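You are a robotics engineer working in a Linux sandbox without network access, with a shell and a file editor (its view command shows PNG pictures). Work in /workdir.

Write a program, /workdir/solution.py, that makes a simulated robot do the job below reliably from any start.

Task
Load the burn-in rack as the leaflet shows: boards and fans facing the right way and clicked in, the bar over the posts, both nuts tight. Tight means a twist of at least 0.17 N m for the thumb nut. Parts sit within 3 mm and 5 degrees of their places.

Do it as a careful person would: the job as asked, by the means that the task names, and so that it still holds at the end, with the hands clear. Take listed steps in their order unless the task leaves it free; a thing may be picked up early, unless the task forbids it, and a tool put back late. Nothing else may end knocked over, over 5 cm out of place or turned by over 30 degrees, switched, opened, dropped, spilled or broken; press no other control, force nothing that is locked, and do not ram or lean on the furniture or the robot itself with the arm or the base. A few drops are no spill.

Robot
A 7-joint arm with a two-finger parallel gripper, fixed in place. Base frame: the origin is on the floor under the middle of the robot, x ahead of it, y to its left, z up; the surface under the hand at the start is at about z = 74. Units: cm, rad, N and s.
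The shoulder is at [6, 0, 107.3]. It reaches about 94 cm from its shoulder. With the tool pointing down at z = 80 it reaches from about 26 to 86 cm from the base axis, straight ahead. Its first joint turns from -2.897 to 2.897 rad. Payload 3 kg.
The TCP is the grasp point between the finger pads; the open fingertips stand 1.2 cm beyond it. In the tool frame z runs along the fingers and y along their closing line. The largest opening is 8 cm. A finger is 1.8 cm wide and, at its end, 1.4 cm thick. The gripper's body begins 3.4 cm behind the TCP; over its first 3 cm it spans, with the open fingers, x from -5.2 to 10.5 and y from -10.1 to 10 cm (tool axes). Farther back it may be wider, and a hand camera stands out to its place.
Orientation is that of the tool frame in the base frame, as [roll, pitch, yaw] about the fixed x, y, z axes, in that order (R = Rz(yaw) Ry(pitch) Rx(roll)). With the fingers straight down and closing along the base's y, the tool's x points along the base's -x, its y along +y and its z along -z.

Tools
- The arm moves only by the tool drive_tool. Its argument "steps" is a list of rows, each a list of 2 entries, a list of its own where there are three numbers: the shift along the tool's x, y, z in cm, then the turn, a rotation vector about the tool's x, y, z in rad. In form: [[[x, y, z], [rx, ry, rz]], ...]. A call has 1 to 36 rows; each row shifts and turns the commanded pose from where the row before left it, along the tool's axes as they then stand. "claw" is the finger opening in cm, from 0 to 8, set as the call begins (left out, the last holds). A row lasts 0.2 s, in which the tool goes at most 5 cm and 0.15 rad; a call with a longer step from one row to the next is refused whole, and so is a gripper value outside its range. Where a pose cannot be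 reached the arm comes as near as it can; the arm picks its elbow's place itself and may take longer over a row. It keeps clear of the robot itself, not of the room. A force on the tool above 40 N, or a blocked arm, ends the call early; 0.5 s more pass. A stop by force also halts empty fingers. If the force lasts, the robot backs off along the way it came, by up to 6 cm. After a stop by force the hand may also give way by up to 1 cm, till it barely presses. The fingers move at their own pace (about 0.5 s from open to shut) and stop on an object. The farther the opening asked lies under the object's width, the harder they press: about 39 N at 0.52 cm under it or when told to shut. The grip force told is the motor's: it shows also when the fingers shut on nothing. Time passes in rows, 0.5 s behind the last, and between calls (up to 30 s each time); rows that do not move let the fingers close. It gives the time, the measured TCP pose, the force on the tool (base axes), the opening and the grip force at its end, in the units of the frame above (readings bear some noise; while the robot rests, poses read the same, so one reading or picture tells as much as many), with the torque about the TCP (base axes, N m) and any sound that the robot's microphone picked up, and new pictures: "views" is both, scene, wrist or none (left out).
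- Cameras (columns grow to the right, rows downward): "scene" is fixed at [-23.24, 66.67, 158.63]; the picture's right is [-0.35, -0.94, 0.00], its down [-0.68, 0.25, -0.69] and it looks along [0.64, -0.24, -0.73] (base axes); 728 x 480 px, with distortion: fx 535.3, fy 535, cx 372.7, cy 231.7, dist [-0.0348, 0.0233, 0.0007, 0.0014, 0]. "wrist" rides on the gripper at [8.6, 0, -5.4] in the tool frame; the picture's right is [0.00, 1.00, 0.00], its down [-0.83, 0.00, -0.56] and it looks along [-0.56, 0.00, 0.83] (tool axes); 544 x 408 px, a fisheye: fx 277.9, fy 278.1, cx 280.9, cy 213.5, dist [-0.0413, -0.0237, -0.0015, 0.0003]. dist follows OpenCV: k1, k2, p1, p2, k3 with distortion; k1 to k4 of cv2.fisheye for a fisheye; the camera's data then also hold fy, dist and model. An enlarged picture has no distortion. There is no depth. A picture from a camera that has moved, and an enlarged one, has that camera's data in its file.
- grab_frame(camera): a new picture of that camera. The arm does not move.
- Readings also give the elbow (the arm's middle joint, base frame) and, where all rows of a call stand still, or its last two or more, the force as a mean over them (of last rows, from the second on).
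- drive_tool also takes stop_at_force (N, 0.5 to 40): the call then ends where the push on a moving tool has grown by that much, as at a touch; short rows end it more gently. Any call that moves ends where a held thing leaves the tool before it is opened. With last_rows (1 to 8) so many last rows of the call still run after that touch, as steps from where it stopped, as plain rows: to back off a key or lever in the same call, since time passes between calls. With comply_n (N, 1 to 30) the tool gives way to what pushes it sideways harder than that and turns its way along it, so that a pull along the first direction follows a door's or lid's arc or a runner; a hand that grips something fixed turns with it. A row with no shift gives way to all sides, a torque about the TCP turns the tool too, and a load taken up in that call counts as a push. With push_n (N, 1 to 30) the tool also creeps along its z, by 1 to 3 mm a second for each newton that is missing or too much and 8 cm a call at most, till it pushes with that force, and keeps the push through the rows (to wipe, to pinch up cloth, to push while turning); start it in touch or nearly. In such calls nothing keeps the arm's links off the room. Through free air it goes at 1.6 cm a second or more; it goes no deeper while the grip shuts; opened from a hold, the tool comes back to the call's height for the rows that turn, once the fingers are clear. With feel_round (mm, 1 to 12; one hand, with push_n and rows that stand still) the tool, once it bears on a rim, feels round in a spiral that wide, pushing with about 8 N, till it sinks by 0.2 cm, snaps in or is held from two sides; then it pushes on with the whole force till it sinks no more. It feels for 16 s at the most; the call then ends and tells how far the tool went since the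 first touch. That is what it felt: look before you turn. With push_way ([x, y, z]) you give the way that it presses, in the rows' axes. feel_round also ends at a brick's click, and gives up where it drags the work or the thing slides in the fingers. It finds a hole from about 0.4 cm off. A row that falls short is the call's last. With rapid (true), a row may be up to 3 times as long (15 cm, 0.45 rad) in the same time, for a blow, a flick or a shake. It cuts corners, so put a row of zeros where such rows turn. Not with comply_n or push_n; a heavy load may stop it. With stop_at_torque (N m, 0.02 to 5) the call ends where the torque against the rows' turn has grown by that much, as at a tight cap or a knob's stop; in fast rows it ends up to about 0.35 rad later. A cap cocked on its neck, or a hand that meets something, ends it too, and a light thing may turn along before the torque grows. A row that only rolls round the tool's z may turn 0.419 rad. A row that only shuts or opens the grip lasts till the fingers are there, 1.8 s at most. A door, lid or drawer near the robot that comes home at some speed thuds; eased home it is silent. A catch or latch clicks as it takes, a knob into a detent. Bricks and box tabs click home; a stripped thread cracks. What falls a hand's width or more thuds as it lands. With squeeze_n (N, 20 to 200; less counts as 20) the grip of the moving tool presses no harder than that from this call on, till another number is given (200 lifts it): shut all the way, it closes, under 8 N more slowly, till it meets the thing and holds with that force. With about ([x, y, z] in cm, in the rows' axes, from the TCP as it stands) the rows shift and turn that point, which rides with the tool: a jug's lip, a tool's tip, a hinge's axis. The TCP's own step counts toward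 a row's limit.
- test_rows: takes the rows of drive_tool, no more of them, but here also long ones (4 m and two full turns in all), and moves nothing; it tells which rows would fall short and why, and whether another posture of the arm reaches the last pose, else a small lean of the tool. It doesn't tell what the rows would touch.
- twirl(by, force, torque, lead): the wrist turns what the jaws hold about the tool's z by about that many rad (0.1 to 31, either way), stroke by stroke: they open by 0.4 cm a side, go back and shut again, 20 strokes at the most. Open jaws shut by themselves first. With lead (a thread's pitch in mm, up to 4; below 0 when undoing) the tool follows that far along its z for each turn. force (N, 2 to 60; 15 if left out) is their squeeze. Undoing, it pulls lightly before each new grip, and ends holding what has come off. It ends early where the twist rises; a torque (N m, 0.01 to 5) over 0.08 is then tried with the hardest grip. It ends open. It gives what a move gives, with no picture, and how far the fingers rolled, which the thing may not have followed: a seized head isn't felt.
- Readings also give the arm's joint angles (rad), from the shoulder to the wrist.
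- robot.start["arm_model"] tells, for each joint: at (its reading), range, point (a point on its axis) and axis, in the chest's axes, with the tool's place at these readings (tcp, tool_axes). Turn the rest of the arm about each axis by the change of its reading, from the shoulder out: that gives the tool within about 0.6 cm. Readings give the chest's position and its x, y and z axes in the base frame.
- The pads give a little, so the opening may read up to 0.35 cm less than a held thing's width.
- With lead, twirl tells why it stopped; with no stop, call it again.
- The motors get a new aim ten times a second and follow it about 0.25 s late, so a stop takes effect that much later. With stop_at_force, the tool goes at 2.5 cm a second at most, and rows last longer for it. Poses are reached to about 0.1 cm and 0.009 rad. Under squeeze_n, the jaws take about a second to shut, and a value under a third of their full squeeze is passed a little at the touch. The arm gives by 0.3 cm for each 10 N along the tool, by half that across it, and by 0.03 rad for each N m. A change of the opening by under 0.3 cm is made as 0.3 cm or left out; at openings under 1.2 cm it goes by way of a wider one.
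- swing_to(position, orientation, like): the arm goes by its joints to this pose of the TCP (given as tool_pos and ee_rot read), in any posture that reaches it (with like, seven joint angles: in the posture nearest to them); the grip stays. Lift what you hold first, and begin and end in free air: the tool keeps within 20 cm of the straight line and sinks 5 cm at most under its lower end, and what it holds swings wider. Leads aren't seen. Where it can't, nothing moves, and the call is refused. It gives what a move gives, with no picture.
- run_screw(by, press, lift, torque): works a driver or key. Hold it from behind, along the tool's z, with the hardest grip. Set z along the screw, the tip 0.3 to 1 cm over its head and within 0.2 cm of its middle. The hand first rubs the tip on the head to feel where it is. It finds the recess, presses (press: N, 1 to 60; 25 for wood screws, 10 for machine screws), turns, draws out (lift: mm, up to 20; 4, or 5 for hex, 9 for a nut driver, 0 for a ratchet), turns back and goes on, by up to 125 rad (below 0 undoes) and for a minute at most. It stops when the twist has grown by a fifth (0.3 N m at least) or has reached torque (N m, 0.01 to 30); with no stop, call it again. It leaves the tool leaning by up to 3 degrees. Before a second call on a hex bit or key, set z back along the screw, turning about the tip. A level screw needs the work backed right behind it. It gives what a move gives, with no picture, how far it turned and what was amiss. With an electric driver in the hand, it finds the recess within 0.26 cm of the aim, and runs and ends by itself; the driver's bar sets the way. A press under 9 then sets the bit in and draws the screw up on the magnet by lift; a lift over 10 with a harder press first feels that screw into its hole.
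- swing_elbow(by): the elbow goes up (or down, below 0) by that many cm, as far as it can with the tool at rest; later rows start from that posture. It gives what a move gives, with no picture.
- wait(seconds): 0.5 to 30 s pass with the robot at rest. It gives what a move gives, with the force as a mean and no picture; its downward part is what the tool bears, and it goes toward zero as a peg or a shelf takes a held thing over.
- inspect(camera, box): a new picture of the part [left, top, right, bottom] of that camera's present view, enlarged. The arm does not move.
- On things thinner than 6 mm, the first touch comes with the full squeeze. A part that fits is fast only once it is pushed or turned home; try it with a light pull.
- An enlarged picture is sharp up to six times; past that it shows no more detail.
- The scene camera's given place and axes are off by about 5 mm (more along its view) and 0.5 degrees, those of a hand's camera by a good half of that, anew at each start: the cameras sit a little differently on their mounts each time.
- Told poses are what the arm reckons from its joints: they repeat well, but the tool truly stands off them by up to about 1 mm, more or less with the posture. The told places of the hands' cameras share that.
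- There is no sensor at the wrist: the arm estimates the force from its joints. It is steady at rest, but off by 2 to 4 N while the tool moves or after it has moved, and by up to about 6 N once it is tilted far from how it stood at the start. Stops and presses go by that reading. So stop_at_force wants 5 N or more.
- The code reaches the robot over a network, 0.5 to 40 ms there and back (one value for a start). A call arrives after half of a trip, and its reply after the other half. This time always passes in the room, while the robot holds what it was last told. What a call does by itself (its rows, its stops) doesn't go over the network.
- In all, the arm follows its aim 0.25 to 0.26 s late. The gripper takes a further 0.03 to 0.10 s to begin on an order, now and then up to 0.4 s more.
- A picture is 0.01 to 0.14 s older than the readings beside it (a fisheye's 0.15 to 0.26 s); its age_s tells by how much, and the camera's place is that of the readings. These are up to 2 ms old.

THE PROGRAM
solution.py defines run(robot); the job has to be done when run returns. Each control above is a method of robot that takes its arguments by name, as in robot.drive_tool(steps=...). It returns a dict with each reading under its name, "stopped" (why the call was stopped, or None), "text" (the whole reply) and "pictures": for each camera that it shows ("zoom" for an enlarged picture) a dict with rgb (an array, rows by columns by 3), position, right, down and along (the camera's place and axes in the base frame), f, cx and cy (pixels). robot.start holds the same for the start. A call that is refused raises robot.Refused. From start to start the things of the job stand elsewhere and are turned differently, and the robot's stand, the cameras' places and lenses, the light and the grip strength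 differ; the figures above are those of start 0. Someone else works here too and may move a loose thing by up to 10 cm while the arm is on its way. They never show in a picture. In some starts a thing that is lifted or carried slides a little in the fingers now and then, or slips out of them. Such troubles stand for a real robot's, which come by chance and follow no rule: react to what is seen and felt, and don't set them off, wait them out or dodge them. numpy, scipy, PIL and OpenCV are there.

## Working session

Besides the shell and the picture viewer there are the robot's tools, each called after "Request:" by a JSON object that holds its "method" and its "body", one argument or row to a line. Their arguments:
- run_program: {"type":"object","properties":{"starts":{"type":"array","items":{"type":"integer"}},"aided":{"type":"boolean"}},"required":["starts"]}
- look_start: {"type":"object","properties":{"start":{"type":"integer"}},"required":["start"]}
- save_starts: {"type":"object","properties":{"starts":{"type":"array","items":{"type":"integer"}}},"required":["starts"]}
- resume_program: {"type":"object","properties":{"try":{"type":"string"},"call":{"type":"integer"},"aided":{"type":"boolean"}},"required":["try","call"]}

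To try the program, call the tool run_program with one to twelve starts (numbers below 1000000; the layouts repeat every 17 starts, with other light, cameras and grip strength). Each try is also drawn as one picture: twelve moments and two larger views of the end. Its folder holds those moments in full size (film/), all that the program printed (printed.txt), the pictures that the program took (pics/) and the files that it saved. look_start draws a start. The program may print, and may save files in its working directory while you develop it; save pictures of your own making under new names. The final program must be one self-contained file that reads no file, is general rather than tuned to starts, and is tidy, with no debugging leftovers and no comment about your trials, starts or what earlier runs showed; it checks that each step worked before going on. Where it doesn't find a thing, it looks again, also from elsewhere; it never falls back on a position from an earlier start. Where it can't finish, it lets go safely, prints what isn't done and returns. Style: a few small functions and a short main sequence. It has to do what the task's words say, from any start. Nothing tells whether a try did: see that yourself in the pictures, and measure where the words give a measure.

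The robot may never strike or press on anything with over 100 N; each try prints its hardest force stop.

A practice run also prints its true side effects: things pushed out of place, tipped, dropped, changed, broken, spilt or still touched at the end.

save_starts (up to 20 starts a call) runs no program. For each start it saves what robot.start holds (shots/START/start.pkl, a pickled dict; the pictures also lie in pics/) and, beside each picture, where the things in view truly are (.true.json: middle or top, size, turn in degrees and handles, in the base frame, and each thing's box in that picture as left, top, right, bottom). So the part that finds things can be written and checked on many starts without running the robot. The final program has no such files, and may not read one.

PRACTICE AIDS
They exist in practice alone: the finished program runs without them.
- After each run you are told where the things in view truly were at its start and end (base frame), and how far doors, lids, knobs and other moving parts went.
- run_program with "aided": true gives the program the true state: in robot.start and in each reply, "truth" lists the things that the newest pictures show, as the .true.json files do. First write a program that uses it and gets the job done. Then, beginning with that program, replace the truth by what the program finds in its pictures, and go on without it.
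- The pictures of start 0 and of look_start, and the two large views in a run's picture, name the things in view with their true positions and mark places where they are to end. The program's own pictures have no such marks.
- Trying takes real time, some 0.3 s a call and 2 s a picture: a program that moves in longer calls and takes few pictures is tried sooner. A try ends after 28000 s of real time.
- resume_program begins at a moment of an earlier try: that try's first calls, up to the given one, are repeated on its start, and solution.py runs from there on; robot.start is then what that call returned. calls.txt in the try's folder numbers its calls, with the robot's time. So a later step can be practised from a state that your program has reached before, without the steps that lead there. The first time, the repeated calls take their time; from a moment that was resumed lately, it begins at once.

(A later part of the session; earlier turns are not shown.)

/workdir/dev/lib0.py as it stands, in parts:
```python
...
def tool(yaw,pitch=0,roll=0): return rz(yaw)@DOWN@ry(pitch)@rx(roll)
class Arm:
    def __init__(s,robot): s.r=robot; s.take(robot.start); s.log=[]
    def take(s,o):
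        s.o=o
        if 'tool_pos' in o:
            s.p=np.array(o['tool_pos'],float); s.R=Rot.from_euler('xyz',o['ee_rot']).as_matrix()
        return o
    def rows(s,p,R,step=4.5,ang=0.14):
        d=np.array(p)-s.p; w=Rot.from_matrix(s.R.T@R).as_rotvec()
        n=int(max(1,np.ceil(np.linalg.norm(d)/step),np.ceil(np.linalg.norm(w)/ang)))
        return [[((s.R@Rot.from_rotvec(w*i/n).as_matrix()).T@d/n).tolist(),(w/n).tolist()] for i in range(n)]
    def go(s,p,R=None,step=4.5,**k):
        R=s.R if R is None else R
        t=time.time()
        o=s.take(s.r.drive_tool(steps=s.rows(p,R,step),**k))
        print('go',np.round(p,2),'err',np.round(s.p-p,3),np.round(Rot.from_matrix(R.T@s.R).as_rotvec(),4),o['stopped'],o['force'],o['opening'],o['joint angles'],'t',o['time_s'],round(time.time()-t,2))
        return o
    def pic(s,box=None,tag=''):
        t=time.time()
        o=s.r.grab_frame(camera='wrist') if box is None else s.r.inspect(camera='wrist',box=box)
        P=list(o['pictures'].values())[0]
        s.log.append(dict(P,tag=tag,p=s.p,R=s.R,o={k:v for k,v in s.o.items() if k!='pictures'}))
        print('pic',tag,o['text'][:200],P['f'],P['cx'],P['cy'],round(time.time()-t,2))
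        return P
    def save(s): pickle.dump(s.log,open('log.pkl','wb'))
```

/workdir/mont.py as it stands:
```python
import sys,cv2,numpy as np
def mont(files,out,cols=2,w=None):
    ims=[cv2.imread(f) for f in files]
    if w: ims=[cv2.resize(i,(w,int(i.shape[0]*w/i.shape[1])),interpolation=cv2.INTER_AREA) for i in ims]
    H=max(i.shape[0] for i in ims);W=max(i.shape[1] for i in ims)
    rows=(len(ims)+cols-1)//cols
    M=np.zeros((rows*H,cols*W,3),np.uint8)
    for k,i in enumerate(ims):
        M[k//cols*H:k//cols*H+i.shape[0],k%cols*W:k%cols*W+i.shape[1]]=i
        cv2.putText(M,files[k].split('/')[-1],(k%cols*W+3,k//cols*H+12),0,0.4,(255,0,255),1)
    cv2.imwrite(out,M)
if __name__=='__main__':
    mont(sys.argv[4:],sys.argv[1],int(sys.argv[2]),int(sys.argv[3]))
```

Request:
{"method": "run_program", "body": {
  "starts": [2]
}}

```text
start 2: the program ran to its end; ended at 15 s after 15 calls; force stops 0; side effects: none; picture: runs/004_start2/film.png
truly, at the start (base frame, cm): card guide middle [73.4, 28.2, 76.1], turned 116.0 degrees; spacer sleeve middle [54.7, 20.3, 78.2], turned -49.0 degrees; card guide middle [51.2, 10.3, 76.1], turned 150.0 degrees; spacer sleeve middle [64.5, 9.0, 78.2], turned -49.0 degrees; hold-down bar middle [36.1, 31.7, 76.8], turned -53.0 degrees; burn-in board middle [15.7, 51.3, 79.4], turned -123.0 degrees; burn-in board middle [17.6, 54.0, 79.4], turned -123.0 degrees; burn-in board middle [19.4, 56.8, 79.4], turned -123.0 degrees; burn-in board middle [21.2, 59.5, 79.4], turned -123.0 degrees; burn-in board middle [23.0, 62.3, 79.4], turned -123.0 degrees; burn-in board middle [24.8, 65.1, 79.4], turned -123.0 degrees; cooling fan middle [62.0, 23.0, 78.2], turned -49.0 degrees; thumb nut middle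 [58.7, 18.4, 75.5], turned 150.0 degrees; cooling fan middle [68.3, 15.8, 78.2], turned -49.0 degrees; thumb nut middle [60.4, 13.3, 75.5], turned 7.0 degrees; fittings holder middle [62.2, 16.9, 75.1], turned -49.0 degrees
truly, at the end (base frame, cm): card guide middle [73.4, 28.2, 76.1], turned 116.0 degrees; spacer sleeve middle [54.7, 20.3, 78.2], turned -49.0 degrees; card guide middle [51.2, 10.3, 76.1], turned 150.0 degrees; spacer sleeve middle [64.5, 9.0, 78.2], turned -49.0 degrees; hold-down bar middle [36.1, 31.7, 76.8], turned -53.0 degrees; burn-in board middle [15.7, 51.3, 79.4], turned -123.0 degrees; burn-in board middle [17.6, 54.0, 79.4], turned -123.0 degrees; burn-in board middle [19.4, 56.8, 79.4], turned -123.0 degrees; burn-in board middle [21.2, 59.5, 79.4], turned -123.0 degrees; burn-in board middle [23.0, 62.3, 79.4], turned -123.0 degrees; burn-in board middle [24.8, 65.1, 79.4], turned -123.0 degrees; cooling fan middle [62.0, 23.0, 78.2], turned -49.0 degrees; thumb nut middle [58.7, 18.4, 75.5], turned 150.0 degrees; cooling fan middle [68.3, 15.8, 78.2], turned -49.0 degrees; thumb nut middle [60.4, 13.3, 75.5], turned 7.0 degrees; fittings holder middle [62.2, 16.9, 75.1], turned -49.0 degrees
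force: [-0.1, 0.0, 0.5]
moment: [-0.14, 0.11, 0.06]
opening: 8.0
gripper_force: 0.1
joint angles: [0.682, -0.124, 0.124, 2.566, 0.021, 0.695, 0.094]
elbow: [8.59, 3.49, 139.7]
joints allow a turn about the tool's z of: [1.92, -3.665]
chest position: [0.01, 0.01, 107.31]
chest axes: [[1.0, 0.0, 0.0], [0.0, 1.0, 0.0], [0.0, 0.0, 1.0]]
pic f taken 277.9 280.9 213.5 0.5
pic z 1.33 times; it has an f, cx and cy of its own 370.6 271.6 272.8 0.46
go [43.67 36.21 96.63] err [0.024 0.014 0.031] [-0.005  -0.0021 -0.0016] None [-0.9, 1.0, 0.2] 8.0 [0.689, 0.101, 0.168, 2.231, -0.456, 0.927, -1.115] t 6.5 0.57
time_s: 6.5
tool_pos: [43.69, 36.22, 96.66]
ee_rot: [3.136, -0.347, -0.871]
force: [-0.9, 1.0, 0.2]
moment: [-0.38, -0.04, 0.1]
opening: 8.0
gripper_force: 0.0
joint angles: [0.689, 0.101, 0.168, 2.231, -0.456, 0.927, -1.115]
elbow: [13.8, 8.3, 137.9]
joints allow a turn about the tool's z of: [3.142, -2.443]
chest position: [0.01, 0.01, 107.31]
chest axes: [[1.0, 0.0, 0.0], [0.0, 1.0, 0.0], [0.0, 0.0, 1.0]]
pic f taken 277.9 280.9 213.5 0.64
pic z 1.33 times; it has an f, cx and cy of its own 370.6 271.6 272.8 0.45
go [42.33 37.79 96.63] err [-0.054 -0.014 -0.019] [-0.0069 -0.0031  0.0037] None [1.2, -1.8, 2.4] 8.0 [0.677, 0.073, 0.047, 2.281, 0.473, 0.827, 1.271] t 11.6 0.79
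time_s: 11.6
tool_pos: [42.28, 37.78, 96.61]
ee_rot: [3.136, -0.346, 2.265]
force: [1.2, -1.8, 2.4]
moment: [0.03, 0.1, -0.02]
opening: 8.0
gripper_force: 0.0
joint angles: [0.677, 0.073, 0.047, 2.281, 0.473, 0.827, 1.271]
elbow: [14.01, 6.89, 138.19]
joints allow a turn about the tool's z of: [0.698, -4.887]
chest position: [0.01, 0.01, 107.31]
chest axes: [[1.0, 0.0, 0.0], [0.0, 1.0, 0.0], [0.0, 0.0, 1.0]]
pic f taken 277.9 280.9 213.5 0.68
pic z 1.33 times; it has an f, cx and cy of its own 370.6 271.6 272.8 0.46
go [33.07 28.66 95.  ] err [ 0.074 -0.025 -0.05 ] [-0.0001 -0.0032 -0.0062] None [1.5, 0.4, 0.4] 8.0 [0.806, -0.34, 0.003, 2.887, -0.089, 0.332, 0.185] t 14.6 0.47
time_s: 14.6
tool_pos: [33.14, 28.64, 94.95]
ee_rot: [-3.14, 0.265, -2.437]
force: [1.5, 0.4, 0.4]
moment: [-0.04, 0.31, 0.24]
opening: 8.0
gripper_force: 0.0
joint angles: [0.806, -0.34, 0.003, 2.887, -0.089, 0.332, 0.185]
elbow: [4.09, -2.01, 139.79]
joints allow a turn about the tool's z of: [2.443, -4.538]
chest position: [0.01, 0.01, 107.31]
chest axes: [[1.0, 0.0, 0.0], [0.0, 1.0, 0.0], [0.0, 0.0, 1.0]]
pic f taken 277.9 280.9 213.5 0.6
pic z 1.33 times; it has an f, cx and cy of its own 370.6 271.6 272.8 0.44
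```

```bash
cd /workdir; d=$(ls -d runs/*|tail -1); ls $d; cat $d/printed.txt | cut -c1-330 | head -60; python3 mont.py v/a.png 2 0 $d/pics/00[2468]_zoom.png $d/pics/010_zoom.png $d/pics/001_wrist.png
```

```text
calls.txt
film
film.png
log.pkl
pics
printed.txt
solution.py
go [46.15 39.64 99.26] err [ 0.035 -0.059  0.055] [ 0.0004  0.0056 -0.0029] None [-1.4, -1.2, -0.8] 8.0 [0.688, 0.515, 0.096, 1.513, 0.002, 1.714, 0.084] t 1.9 0.34
time_s: 1.9
tool_pos: [46.18, 39.58, 99.31]
ee_rot: [3.14, -0.599, -2.44]
force: [-1.4, -1.2, -0.8]
moment: [-0.01, -0.28, -0.21]
opening: 8.0
gripper_force: 0.0
joint angles: [0.688, 0.515, 0.096, 1.513, 0.002, 1.714, 0.084]
elbow: [22.99, 15.0, 130.8]
joints allow a turn about the tool's z of: [2.094, -4.363]
chest position: [0.0, 0.0, 107.31]
chest axes: [[1.0, 0.0, 0.0], [0.0, 1.0, 0.0001], [0.0, -0.0001, 1.0]]
pic f taken 277.9 280.9 213.5 0.66
pic z 1.33 times; it has an f, cx and cy of its own 370.6 271.6 272.8 0.46
go [36.72 31.73 95.  ] err [-0.048  0.081 -0.12 ] [ 0.0016 -0.003   0.0035] None [-0.1, 0.0, 0.5] 8.0 [0.682, -0.124, 0.124, 2.566, 0.021, 0.695, 0.094] t 3.5 0.25
time_s: 3.5
tool_pos: [36.67, 31.81, 94.88]
ee_rot: [-3.14, 0.003, -2.447]
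force: [-0.1, 0.0, 0.5]
moment: [-0.14, 0.11, 0.06]
opening: 8.0
gripper_force: 0.1
joint angles: [0.682, -0.124, 0.124, 2.566, 0.021, 0.695, 0.094]
elbow: [8.59, 3.49, 139.7]
joints allow a turn about the tool's z of: [1.92, -3.665]
chest position: [0.01, 0.01, 107.31]
chest axes: [[1.0, 0.0, 0.0], [0.0, 1.0, 0.0], [0.0, 0.0, 1.0]]
pic f taken 277.9 280.9 213.5 0.5
pic z 1.33 times; it has an f, cx and cy of its own 370.6 271.6 272.8 0.46
go [43.67 36.21 96.63] err [0.024 0.014 0.031] [-0.005  -0.0021 -0.0016] None [-0.9, 1.0, 0.2] 8.0 [0.689, 0.101, 0.168, 2.231, -0.456, 0.927, -1.115] t 6.5 0.57
time_s: 6.5
tool_pos: [43.69, 36.22, 96.66]
ee_rot: [3.136, -0.347, -0.871]
force: [-0.9, 1.0, 0.2]
moment: [-0.38, -0.04, 0.1]
opening: 8.0
gripper_force: 0.0
joint angles: [0.689, 0.101, 0.168, 2.231, -0.456, 0.927, -1.115]
elbow: [13.8, 8.3, 137.9]
joints allow a turn about the tool's z of: [3.142, -2.443]
chest position: [0.01, 0.01, 107.31]
chest axes: [[1.0, 0.0, 0.0], [0.0, 1.0, 0.0], [0.0, 0.0, 1.0]]
pic f taken 277.9 280.9 213.5 0.64
pic z 1.33 times; it has an f, cx and cy of its own 370.6 271.6 272.8 0.45
go [42.33 37.79 96.63] err [-0.054 -0.014 -0.019] [-0.0069 -0.0031  0.0037] None [1.2, -1.8, 2.4] 8.0 [0.677, 0.073, 0.047, 2.281, 0.473, 0.827, 1.271] t 11.6 0.79
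time_s: 11.6
tool_pos: [42.28, 37.78, 96.61]
ee_rot: [3.136, -0.346, 2.265]
force: [1.2, -1.8, 2.4]
moment: [0.03, 0.1, -0.02]
opening: 8.0
gripper_force: 0.0
joint angles: [0.677, 0.073, 0.047, 2.281, 0.473, 0.827, 1.271]
elbow: [14.01, 6.89, 138.19]
joints allow a turn about the tool's z of: [0.698, -4.887]
chest position: [0.01, 0.01, 107.31]
chest axes: [[1.0, 0.0, 0.0], [0.0, 1.0, 0.0], [0.0, 0.0, 1.0]]
pic f taken 277.9 280.9 213.5 0.68
pic z 1.33 times; it has an f, cx and cy of its own 370.6 271.6 272.8 0.46[ WARN:0@0.031] global loadsave.cpp:275 findDecoder imread_('runs/004_start2/pics/001_wrist.png'): can't open/read file: check file path/integrity
Traceback (most recent call last):
  File "/workdir/mont.py", line 13, in <module>
    mont(sys.argv[4:],sys.argv[1],int(sys.argv[2]),int(sys.argv[3]))
    ~~~~^^^^^^^^^^^^^^^^^^^^^^^^^^^^^^^^^^^^^^^^^^^^^^^^^^^^^^^^^^^^
  File "/workdir/mont.py", line 5, in mont
    H=max(i.shape[0] for i in ims);W=max(i.shape[1] for i in ims)
  File "/workdir/mont.py", line 5, in <genexpr>
    H=max(i.shape[0] for i in ims);W=max(i.shape[1] for i in ims)
          ^^^^^^^
AttributeError: 'NoneType' object has no attribute 'shape'
```

View /workdir/v/a.png

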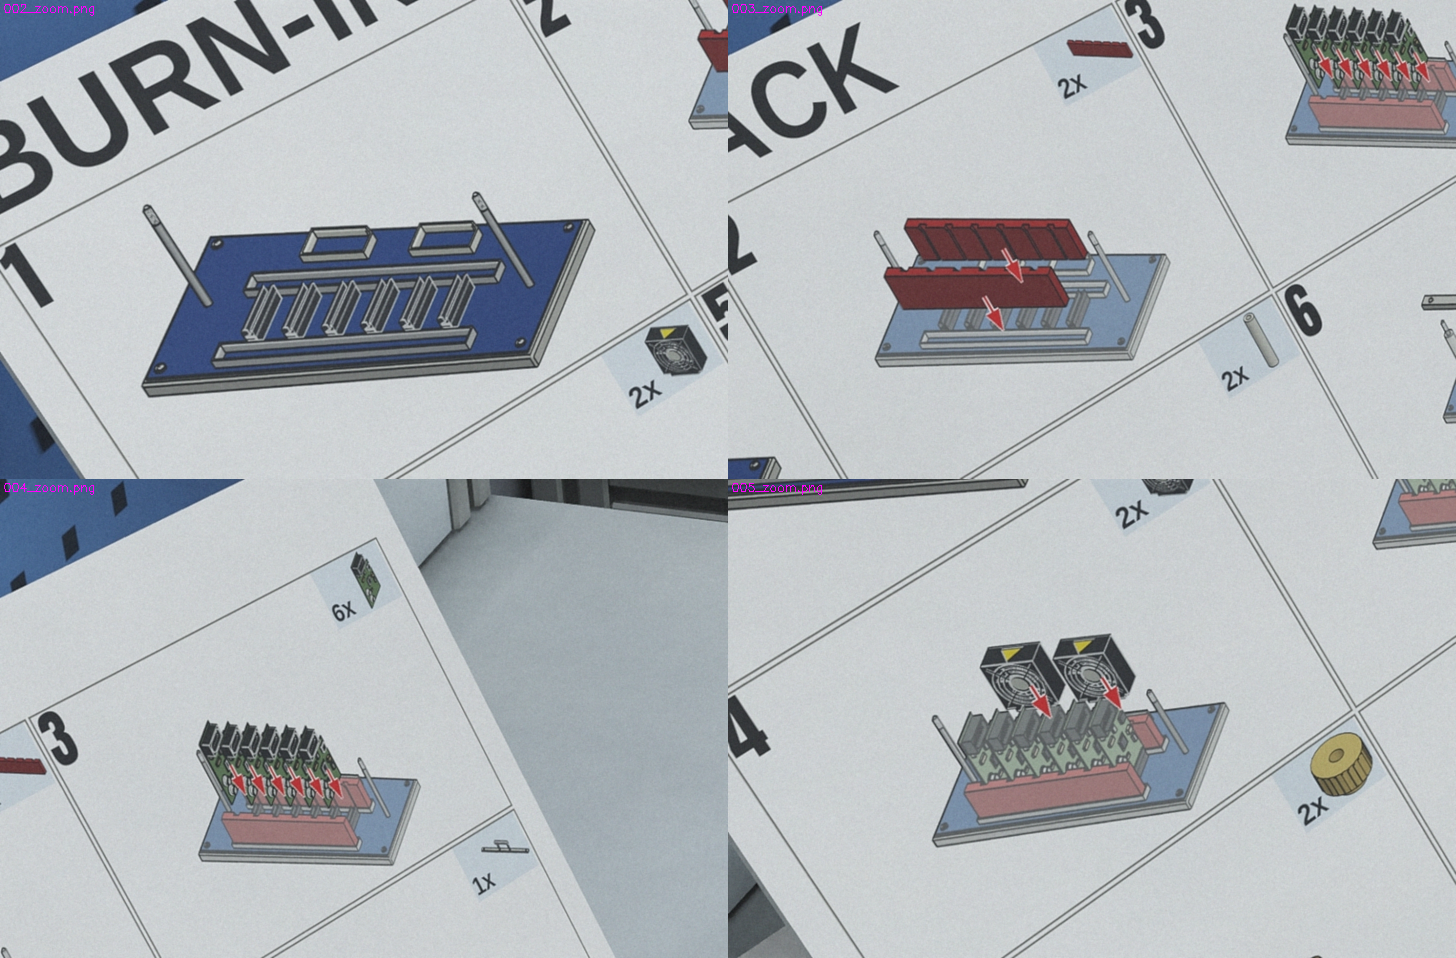

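```bash
cd /workdir && d=$(ls -d runs/*|tail -1); ls $d/pics | grep png | tr '\n' ' '; python3 mont.py v/a.png 3 0 $(ls $d/pics/*.png | tail -10 | sed -n '1,4p;6p;8p')
```

```text
000_scene.png 000_wrist.png 002_wrist.png 003_zoom.png 005_wrist.png 006_zoom.png 009_wrist.png 010_zoom.png 013_wrist.png 014_zoom.png 016_wrist.png 017_zoom.png 
```

View /workdir/v/a.png

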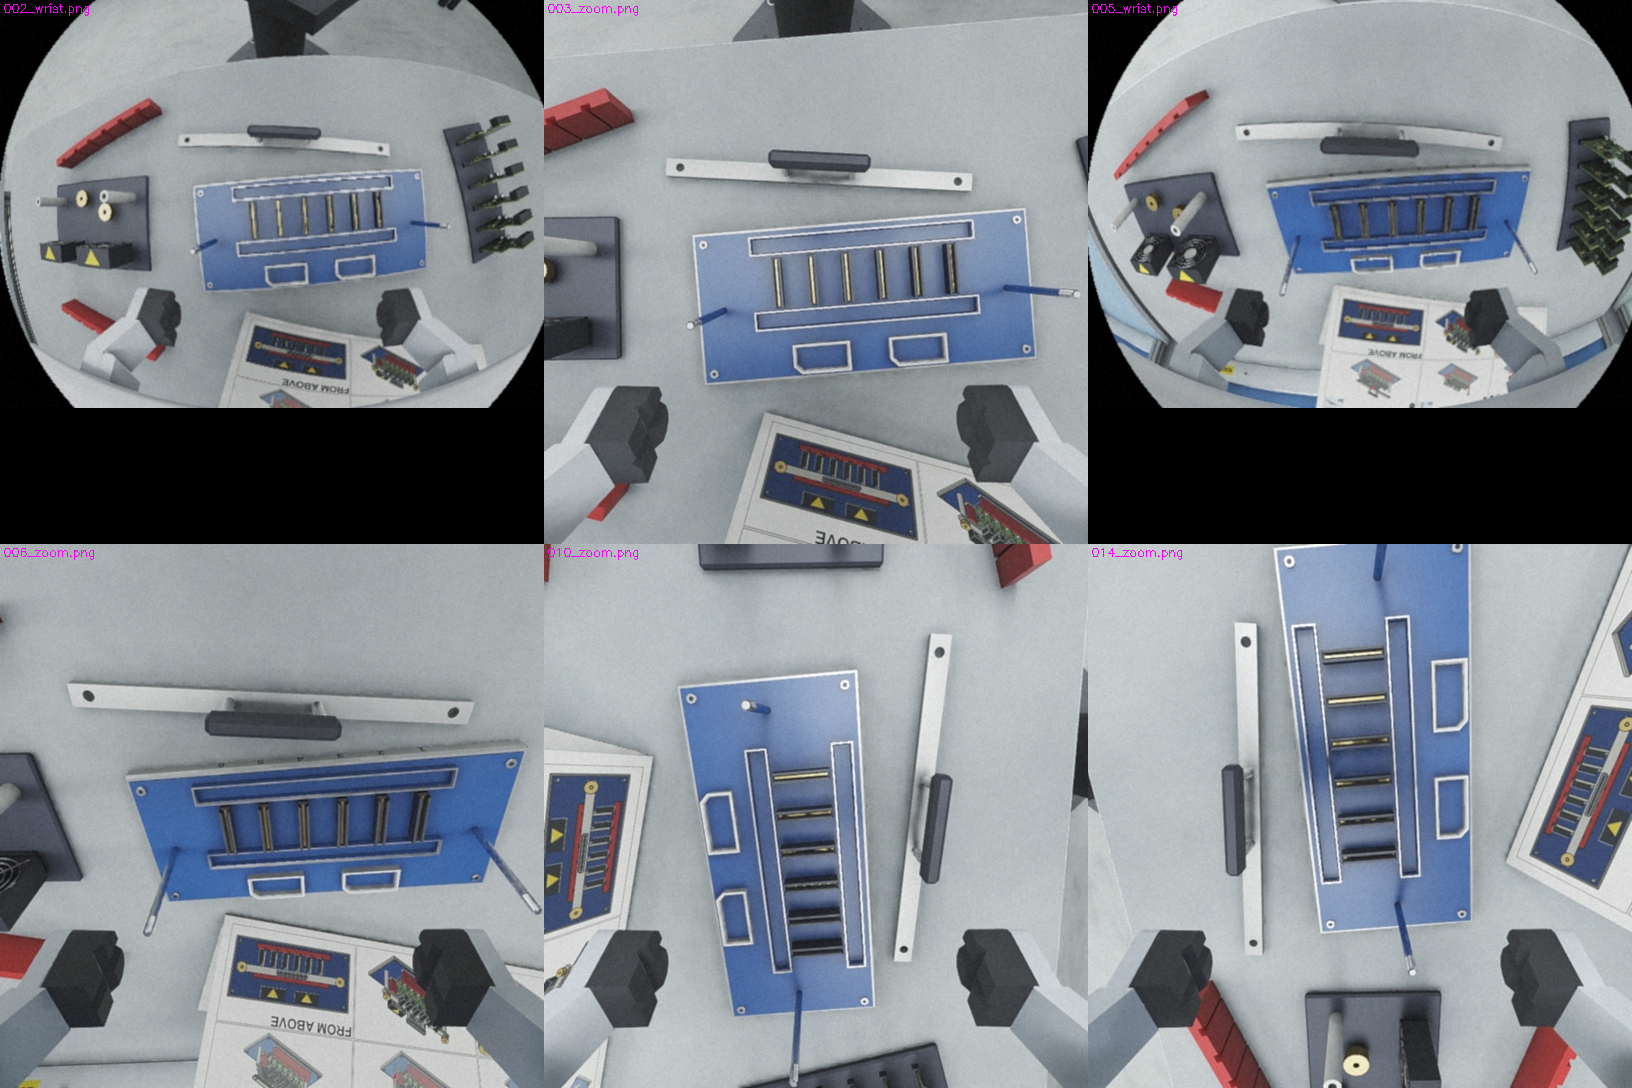

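```bash
cd /workdir && python3 - <<'E'
s=open('dev/lib0.py').read()
s=s.replace("        print('go',","        log('go',").replace("        print('pic',","        log('pic',")
s=s.replace("class Arm:","def log(*a):\n    print(*a,file=open('log.txt','a'))\nclass Arm:")
s+='''
CAMP=np.array([8.6,0,-5.4]); CAMR=np.array([[0,1,0],[-.829,0,-.559],[-.559,0,.829]]).T
def fish(A,X):
    W=A.r.start['pictures']['wrist'] if 'wrist' in A.r.start.get('pictures',{}) else dict(f=277.9,cx=281,cy=213,dist=[-.04,-.02,0,0])
    Y=((np.array(X)-A.p)@A.R-CAMP)@CAMR
    r=np.hypot(Y[:,0],Y[:,1])+1e-9; th=np.arctan2(r,Y[:,2]); k=W['dist']
    d=th*(1+k[0]*th**2+k[1]*th**4)
    return np.c_[W['cx']+W['f']*d*Y[:,0]/r,W['cy']+W['f']*d*Y[:,1]/r]
def zoom(A,c,rad,tag):
    c=np.array(c,float)
    uv=fish(A,c+rad*np.r_[np.eye(3),-np.eye(3)])
    m=(uv.min(0)+uv.max(0))/2; h=max((uv.max(0)-uv.min(0)).max()/2,45)
    return A.pic([float(max(0,m[0]-h)),float(max(0,m[1]-h)),float(min(543,m[0]+h)),float(min(407,m[1]+h))],tag)
def view(A,c,yaw,pitch,d,zmin=88):
    R=tool(np.radians(yaw),np.radians(pitch))
    p=np.array(c)-R@CAMR[:,2]*d-R@CAMP
    p[2]=max(p[2],zmin)
    if np.linalg.norm(p-A.p)>15: A.go((p+A.p)/2+[0,0,6],Rot.from_matrix([A.R,R]).mean().as_matrix())
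    A.go(p,R)
'''
open('dev/lib0.py','w').write(s)
E
cat > dev/e2.py <<'E'
def run(robot):
    A=Arm(robot)
    c=np.array([45.2,37.3,75.5]); a=np.radians(-46); ex=np.array([np.cos(a),np.sin(a),0]); ey=np.array([-np.sin(a),np.cos(a),0])
    for yaw,pitch,d in [(44,34,26),(44,0,26),(134,15,26),(89,25,24),(0,25,24),(-46,15,26)]:
        view(A,c,yaw,pitch,d,92)
        zoom(A,c,16,'rack')
        for dx in (-10,0,10): zoom(A,c+ex*dx+ey*1.5,6.5,'rackz')
    # holder
    h=np.array([62.2,16.9,77])
    for yaw,pitch in [(-49,10),(41,0),(41,34),(131,10)]:
        view(A,h,yaw,pitch,22,90)
        zoom(A,h,12,'holder')
        zoom(A,[62,23,78.5],4.5,'fan'); zoom(A,[54.7,20.3,78.5],4.5,'sleeve'); zoom(A,[60.4,13.3,75.5],2,'nut')
    g=np.array([51.2,10.3,76.1])
    for yaw,pitch in [(60,0),(60,34),(-30,10),(-110,0)]:
        view(A,g,yaw,pitch,20,88)
        zoom(A,g,10.5,'guide'); zoom(A,g,3,'guidez')
    b=np.array([36.1,31.7,76.8])
    for yaw,pitch in [(-53,10),(37,0),(37,34)]:
        view(A,b,yaw,pitch,24,92)
        zoom(A,b,14.5,'bar'); zoom(A,b,5,'barz')
    m=np.array([15.7,51.3,79.4])
    for yaw,pitch in [(57,34),(57,0),(57,-20),(10,-10),(-33,0),(100,-10),(147,0)]:
        view(A,m,yaw,pitch,20,91)
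        zoom(A,m,6,'board'); zoom(A,[20.3,58.1,78],12,'mag')
    m=np.array([24.8,65.1,79.4])
    for yaw,pitch in [(190,0),(237,0)]:
        view(A,m,yaw,pitch,20,91)
        zoom(A,m,6,'boardb'); zoom(A,[20.3,58.1,78],12,'mag')
    A.save()
E
cat dev/lib0.py dev/e2.py > solution.py
```

```text
(no output)
```

Request:
{"method": "run_program", "body": {
  "starts": [2]
}}

```text
start 2: the program ran to its end; ended at 61 s after 104 calls; force stops 0; side effects: none; picture: runs/005_start2/film.png
truly, at the start (base frame, cm): card guide middle [73.4, 28.2, 76.1], turned 116.0 degrees; spacer sleeve middle [54.7, 20.3, 78.2], turned -49.0 degrees; card guide middle [51.2, 10.3, 76.1], turned 150.0 degrees; spacer sleeve middle [64.5, 9.0, 78.2], turned -49.0 degrees; hold-down bar middle [36.1, 31.7, 76.8], turned -53.0 degrees; burn-in board middle [15.7, 51.3, 79.4], turned -123.0 degrees; burn-in board middle [17.6, 54.0, 79.4], turned -123.0 degrees; burn-in board middle [19.4, 56.8, 79.4], turned -123.0 degrees; burn-in board middle [21.2, 59.5, 79.4], turned -123.0 degrees; burn-in board middle [23.0, 62.3, 79.4], turned -123.0 degrees; burn-in board middle [24.8, 65.1, 79.4], turned -123.0 degrees; cooling fan middle [62.0, 23.0, 78.2], turned -49.0 degrees; thumb nut middle [58.7, 18.4, 75.5], turned 150.0 degrees; cooling fan middle [68.3, 15.8, 78.2], turned -49.0 degrees; thumb nut middle [60.4, 13.3, 75.5], turned 7.0 degrees; fittings holder middle [62.2, 16.9, 75.1], turned -49.0 degrees
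truly, at the end (base frame, cm): spacer sleeve middle [54.7, 20.3, 78.2], turned -49.0 degrees; card guide middle [51.2, 10.3, 76.1], turned 150.0 degrees; spacer sleeve middle [64.5, 9.0, 78.2], turned -49.0 degrees; hold-down bar middle [36.1, 31.7, 76.8], turned -53.0 degrees; burn-in board middle [15.7, 51.3, 79.4], turned -123.0 degrees; burn-in board middle [17.6, 54.0, 79.4], turned -123.0 degrees; burn-in board middle [19.4, 56.8, 79.4], turned -123.0 degrees; burn-in board middle [21.2, 59.5, 79.4], turned -123.0 degrees; burn-in board middle [23.0, 62.3, 79.4], turned -123.0 degrees; burn-in board middle [24.8, 65.1, 79.4], turned -123.0 degrees; cooling fan middle [62.0, 23.0, 78.2], turned -49.0 degrees; thumb nut middle [58.7, 18.4, 75.5], turned 150.0 degrees; cooling fan middle [68.3, 15.8, 78.2], turned -49.0 degrees; thumb nut middle [60.4, 13.3, 75.5], turned 7.0 degrees; board holder middle [20.5, 58.6, 74.7], turned -33.0 degrees; leaflet middle [55.6, 65.0, 87.3], turned -65.0 degrees
```

```bash
cd /workdir; d=$(ls -d runs/*|tail -1); grep ^go $d/log.txt | cut -c1-110 | awk 'NR%3==0'; cat > dev/lm.py <<'E'
import pickle,sys,cv2,numpy as np
def tile(ims,cols,out,w=None,names=None):
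    if w: ims=[cv2.resize(i,(w,int(i.shape[0]*w/i.shape[1])),interpolation=cv2.INTER_AREA) for i in ims]
    H=max(i.shape[0] for i in ims);W=max(i.shape[1] for i in ims)
    M=np.zeros(((len(ims)+cols-1)//cols*H,cols*W,3),np.uint8)
    for k,i in enumerate(ims):
        M[k//cols*H:k//cols*H+i.shape[0],k%cols*W:k%cols*W+i.shape[1]]=i
        if names: cv2.putText(M,str(names[k]),(k%cols*W+3,k//cols*H+12),0,0.45,(255,0,255),1)
    cv2.imwrite(out,M[...,::-1])
if __name__=='__main__':
    L=pickle.load(open(sys.argv[1],'rb'))
    idx=[int(a) for a in sys.argv[3:]]
    if not idx: print([(i,p['tag']) for i,p in enumerate(L)])
    else: tile([L[i]['rgb'] for i in idx],int(sys.argv[2]),'v/a.png',names=idx)
E
python3 dev/lm.py $d/log.pkl 3
```

```text
go [40.93 33.18 92.  ] err [-0.031  0.042  0.07 ] [-0.0056 -0.002   0.0033] None [0.7, 0.7, 1.0] 8.0 [0.639, 0
go [46.96 37.3  92.  ] err [ 0.069 -0.02  -0.04 ] [-0.0001 -0.0013 -0.0033] None [0.2, -0.3, 1.2] 8.0 [0.67, 0
go [61.27 17.97 90.29] err [-0.053 -0.036 -0.035] [0.003  0.0015 0.0033] None [-0.5, -0.1, 1.4] 8.0 [0.541, 0.
go [63.13 15.83 90.29] err [ 0.023 -0.014  0.035] [-0.0007  0.0085  0.0018] None [1.2, 0.7, 0.2] 8.0 [0.227, 0
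go [53.26 13.86 88.  ] err [-0.036  0.098 -0.05 ] [ 0.0013 -0.0004  0.0005] None [-0.9, -1.1, -1.2] 8.0 [0.386
go [43.43 23.1  95.99] err [-0.075  0.001  0.14 ] [-0.0014 -0.0021 -0.0041] None [-0.4, -1.8, 0.2] 8.0 [0.939,
go [39.39 34.18 92.  ] err [-0.035  0.004  0.04 ] [-0.0002 -0.0014  0.0026] None [-0.9, 0.0, 1.0] 8.0 [1.197, 
go [14.29 49.14 91.  ] err [0.015 0.034 0.01 ] [-0.0016  0.004   0.0032] None [0.9, 0.7, -0.4] 8.0 [1.618, 0.1
go [13.54 52.71 91.  ] err [ 0.104 -0.045 -0.02 ] [0.0016 0.003  0.0016] None [0.6, -1.2, 0.8] 8.0 [1.676, 0.1
go [22.62 57.7  96.98] err [ 0.055  0.011 -0.09 ] [-0.0072 -0.0012  0.0063] None [0.3, -0.8, 0.7] 8.0 [1.356, 
[(0, 'rack'), (1, 'rackz'), (2, 'rackz'), (3, 'rackz'), (4, 'rack'), (5, 'rackz'), (6, 'rackz'), (7, 'rackz'), (8, 'rack'), (9, 'rackz'), (10, 'rackz'), (11, 'rackz'), (12, 'rack'), (13, 'rackz'), (14, 'rackz'), (15, 'rackz'), (16, 'rack'), (17, 'rackz'), (18, 'rackz'), (19, 'rackz'), (20, 'rack'), (21, 'rackz'), (22, 'rackz'), (23, 'rackz'), (24, 'holder'), (25, 'fan'), (26, 'sleeve'), (27, 'nut'), (28, 'holder'), (29, 'fan'), (30, 'sleeve'), (31, 'nut'), (32, 'holder'), (33, 'fan'), (34, 'sleeve'), (35, 'nut'), (36, 'holder'), (37, 'fan'), (38, 'sleeve'), (39, 'nut'), (40, 'guide'), (41, 'guidez'), (42, 'guide'), (43, 'guidez'), (44, 'guide'), (45, 'guidez'), (46, 'guide'), (47, 'guidez'), (48, 'bar'), (49, 'barz'), (50, 'bar'), (51, 'barz'), (52, 'bar'), (53, 'barz'), (54, 'board'), (55, 'mag'), (56, 'board'), (57, 'mag'), (58, 'board'), (59, 'mag'), (60, 'board'), (61, 'mag'), (62, 'board'), (63, 'mag'), (64, 'board'), (65, 'mag'), (66, 'board'), (67, 'mag'), (68, 'boardb'), (69, 'mag'), (70, 'boardb'), (71, 'mag')]
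```

```bash
cd /workdir && python3 dev/lm.py runs/005_start2/log.pkl 3 1 2 7 29 33 31 && cp v/a.png v/b.png && python3 dev/lm.py runs/005_start2/log.pkl 3 56 58 62 68 43 41
```

```text
(no output)
```

View /workdir/v/b.png

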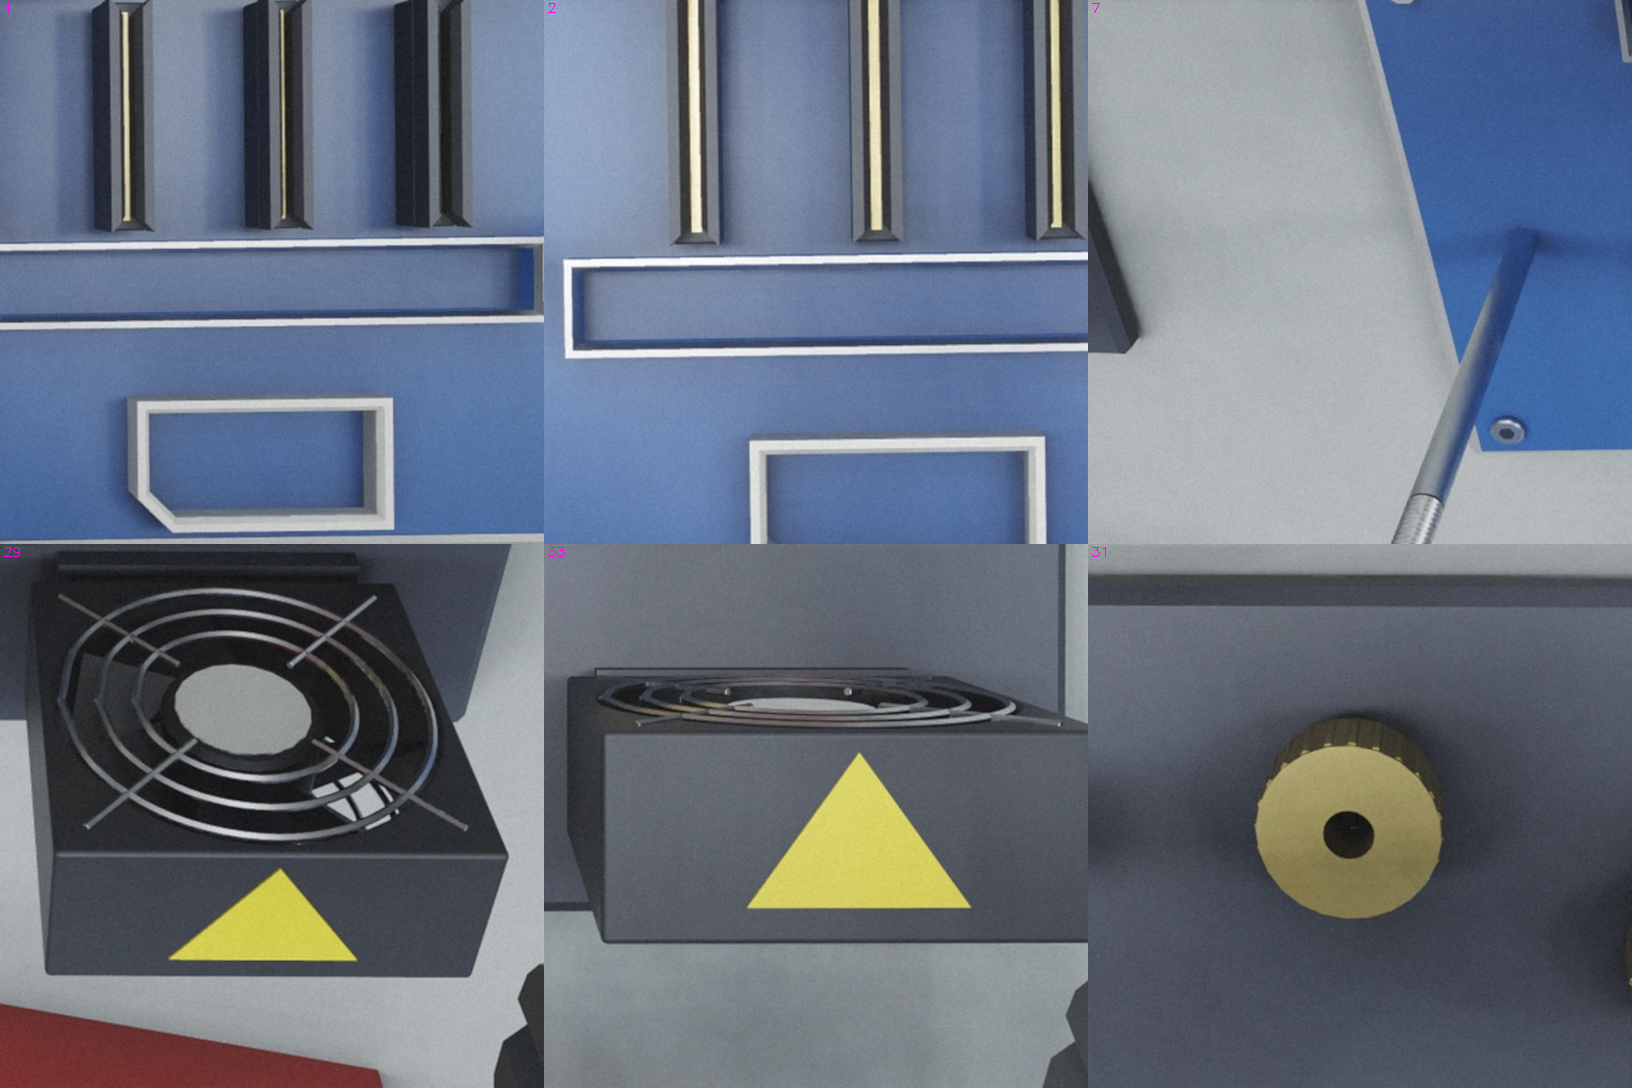

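View /workdir/v/a.png

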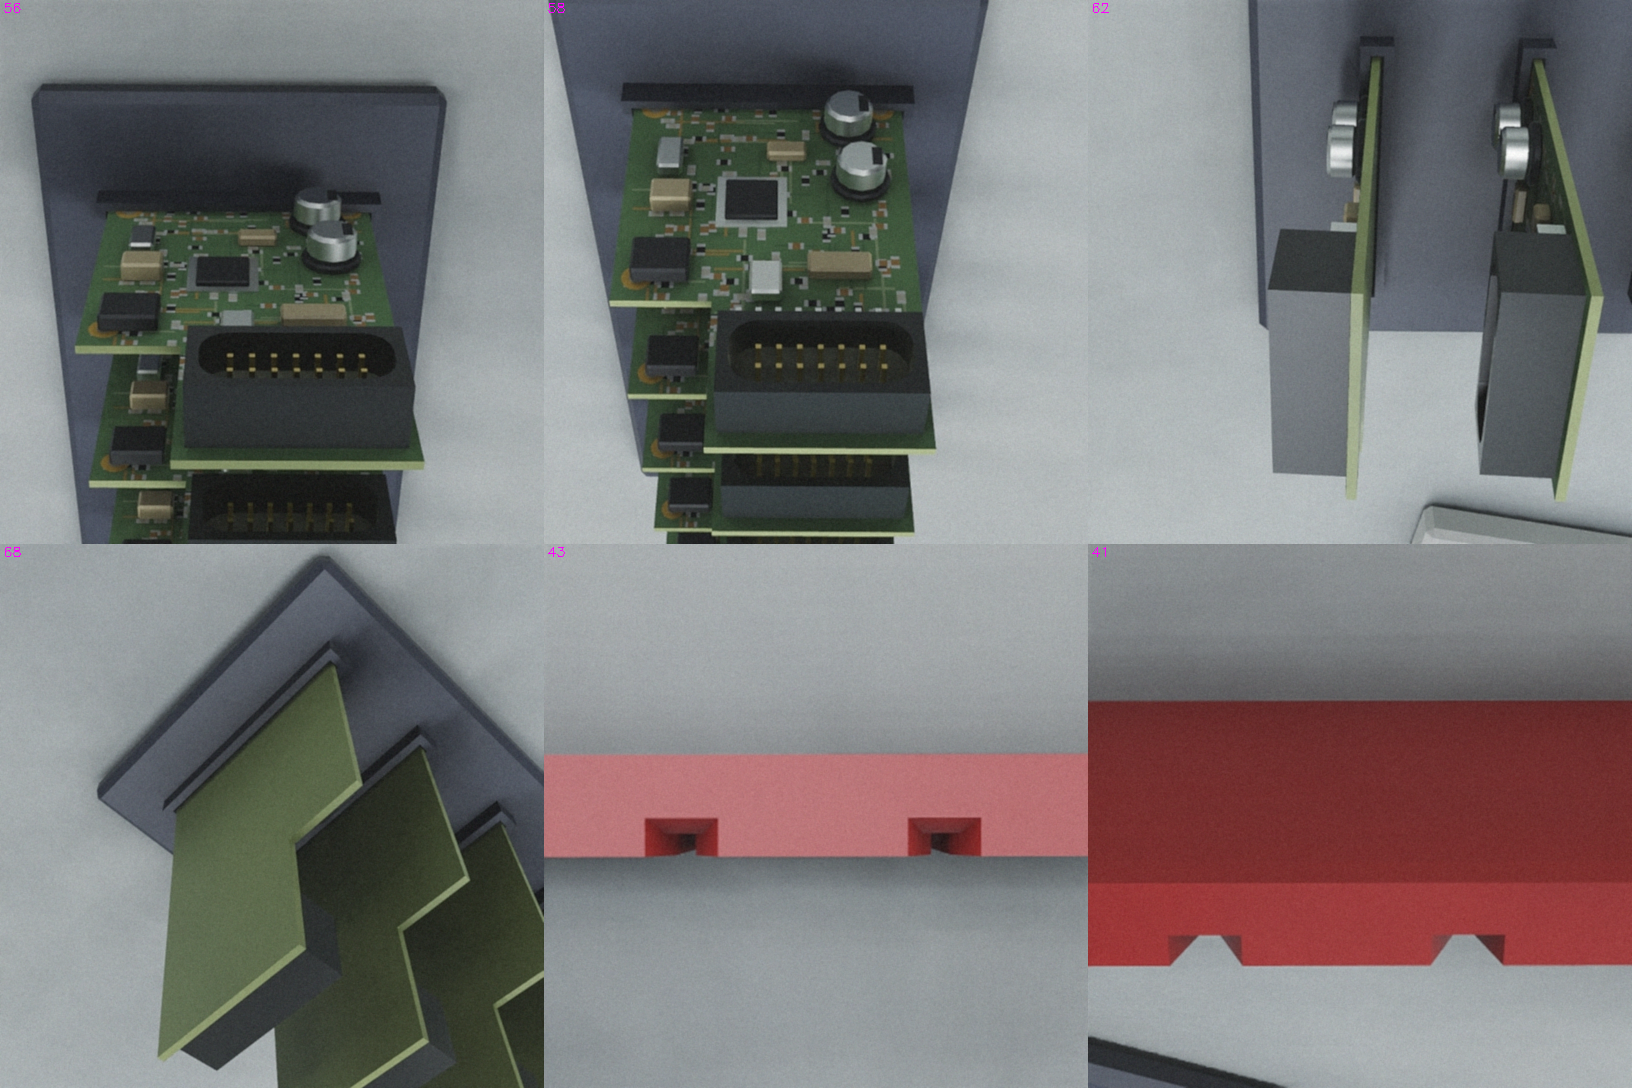

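```bash
cd /workdir && cat > dev/ortho.py <<'E'
import numpy as np,cv2,pickle,sys
sys.path.insert(0,'dev')
from lm import tile
def ortho(P,o,ex,ey,xr,yr,s):
    xs=np.arange(xr[0],xr[1],1/s); ys=np.arange(yr[1],yr[0],-1/s)
    X=o+xs[None,:,None]*ex+ys[:,None,None]*ey
    Y=(X-P['position'])@np.array([P['right'],P['down'],P['along']]).T
    u=P['cx']+P['f']*Y[...,0]/Y[...,2]; v=P['cy']+P['f']*Y[...,1]/Y[...,2]
    im=cv2.remap(P['rgb'],u.astype('f4'),v.astype('f4'),cv2.INTER_CUBIC)
    for x in range(int(np.ceil(xr[0])),int(xr[1])+1):
        for y in range(int(np.ceil(yr[0])),int(yr[1])+1):
            cv2.circle(im,(int((x-xr[0])*s),int((yr[1]-y)*s)),2 if x%5==0 and y%5==0 else 1,(255,0,0) if (x%5==0 or y%5==0) else (255,160,0),-1)
        cv2.putText(im,str(x),(int((x-xr[0])*s)-6,10),0,.35,(255,0,255),1)
    for y in range(int(np.ceil(yr[0])),int(yr[1])+1): cv2.putText(im,str(y),(0,int((yr[1]-y)*s)+4),0,.35,(255,0,255),1)
    return im
if __name__=='__main__':
    L=pickle.load(open('runs/005_start2/log.pkl','rb'))
    a=np.radians(-51); ex=np.array([np.cos(a),np.sin(a),0]); ey=np.array([-np.sin(a),np.cos(a),0])
    tile([ortho(L[0],np.array([43.5,37.5,75.3]),ex,ey,(-17,17),(-9,9),40)],1,'v/a.png')
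E
python3 dev/ortho.py
```

```text
(no output)
```

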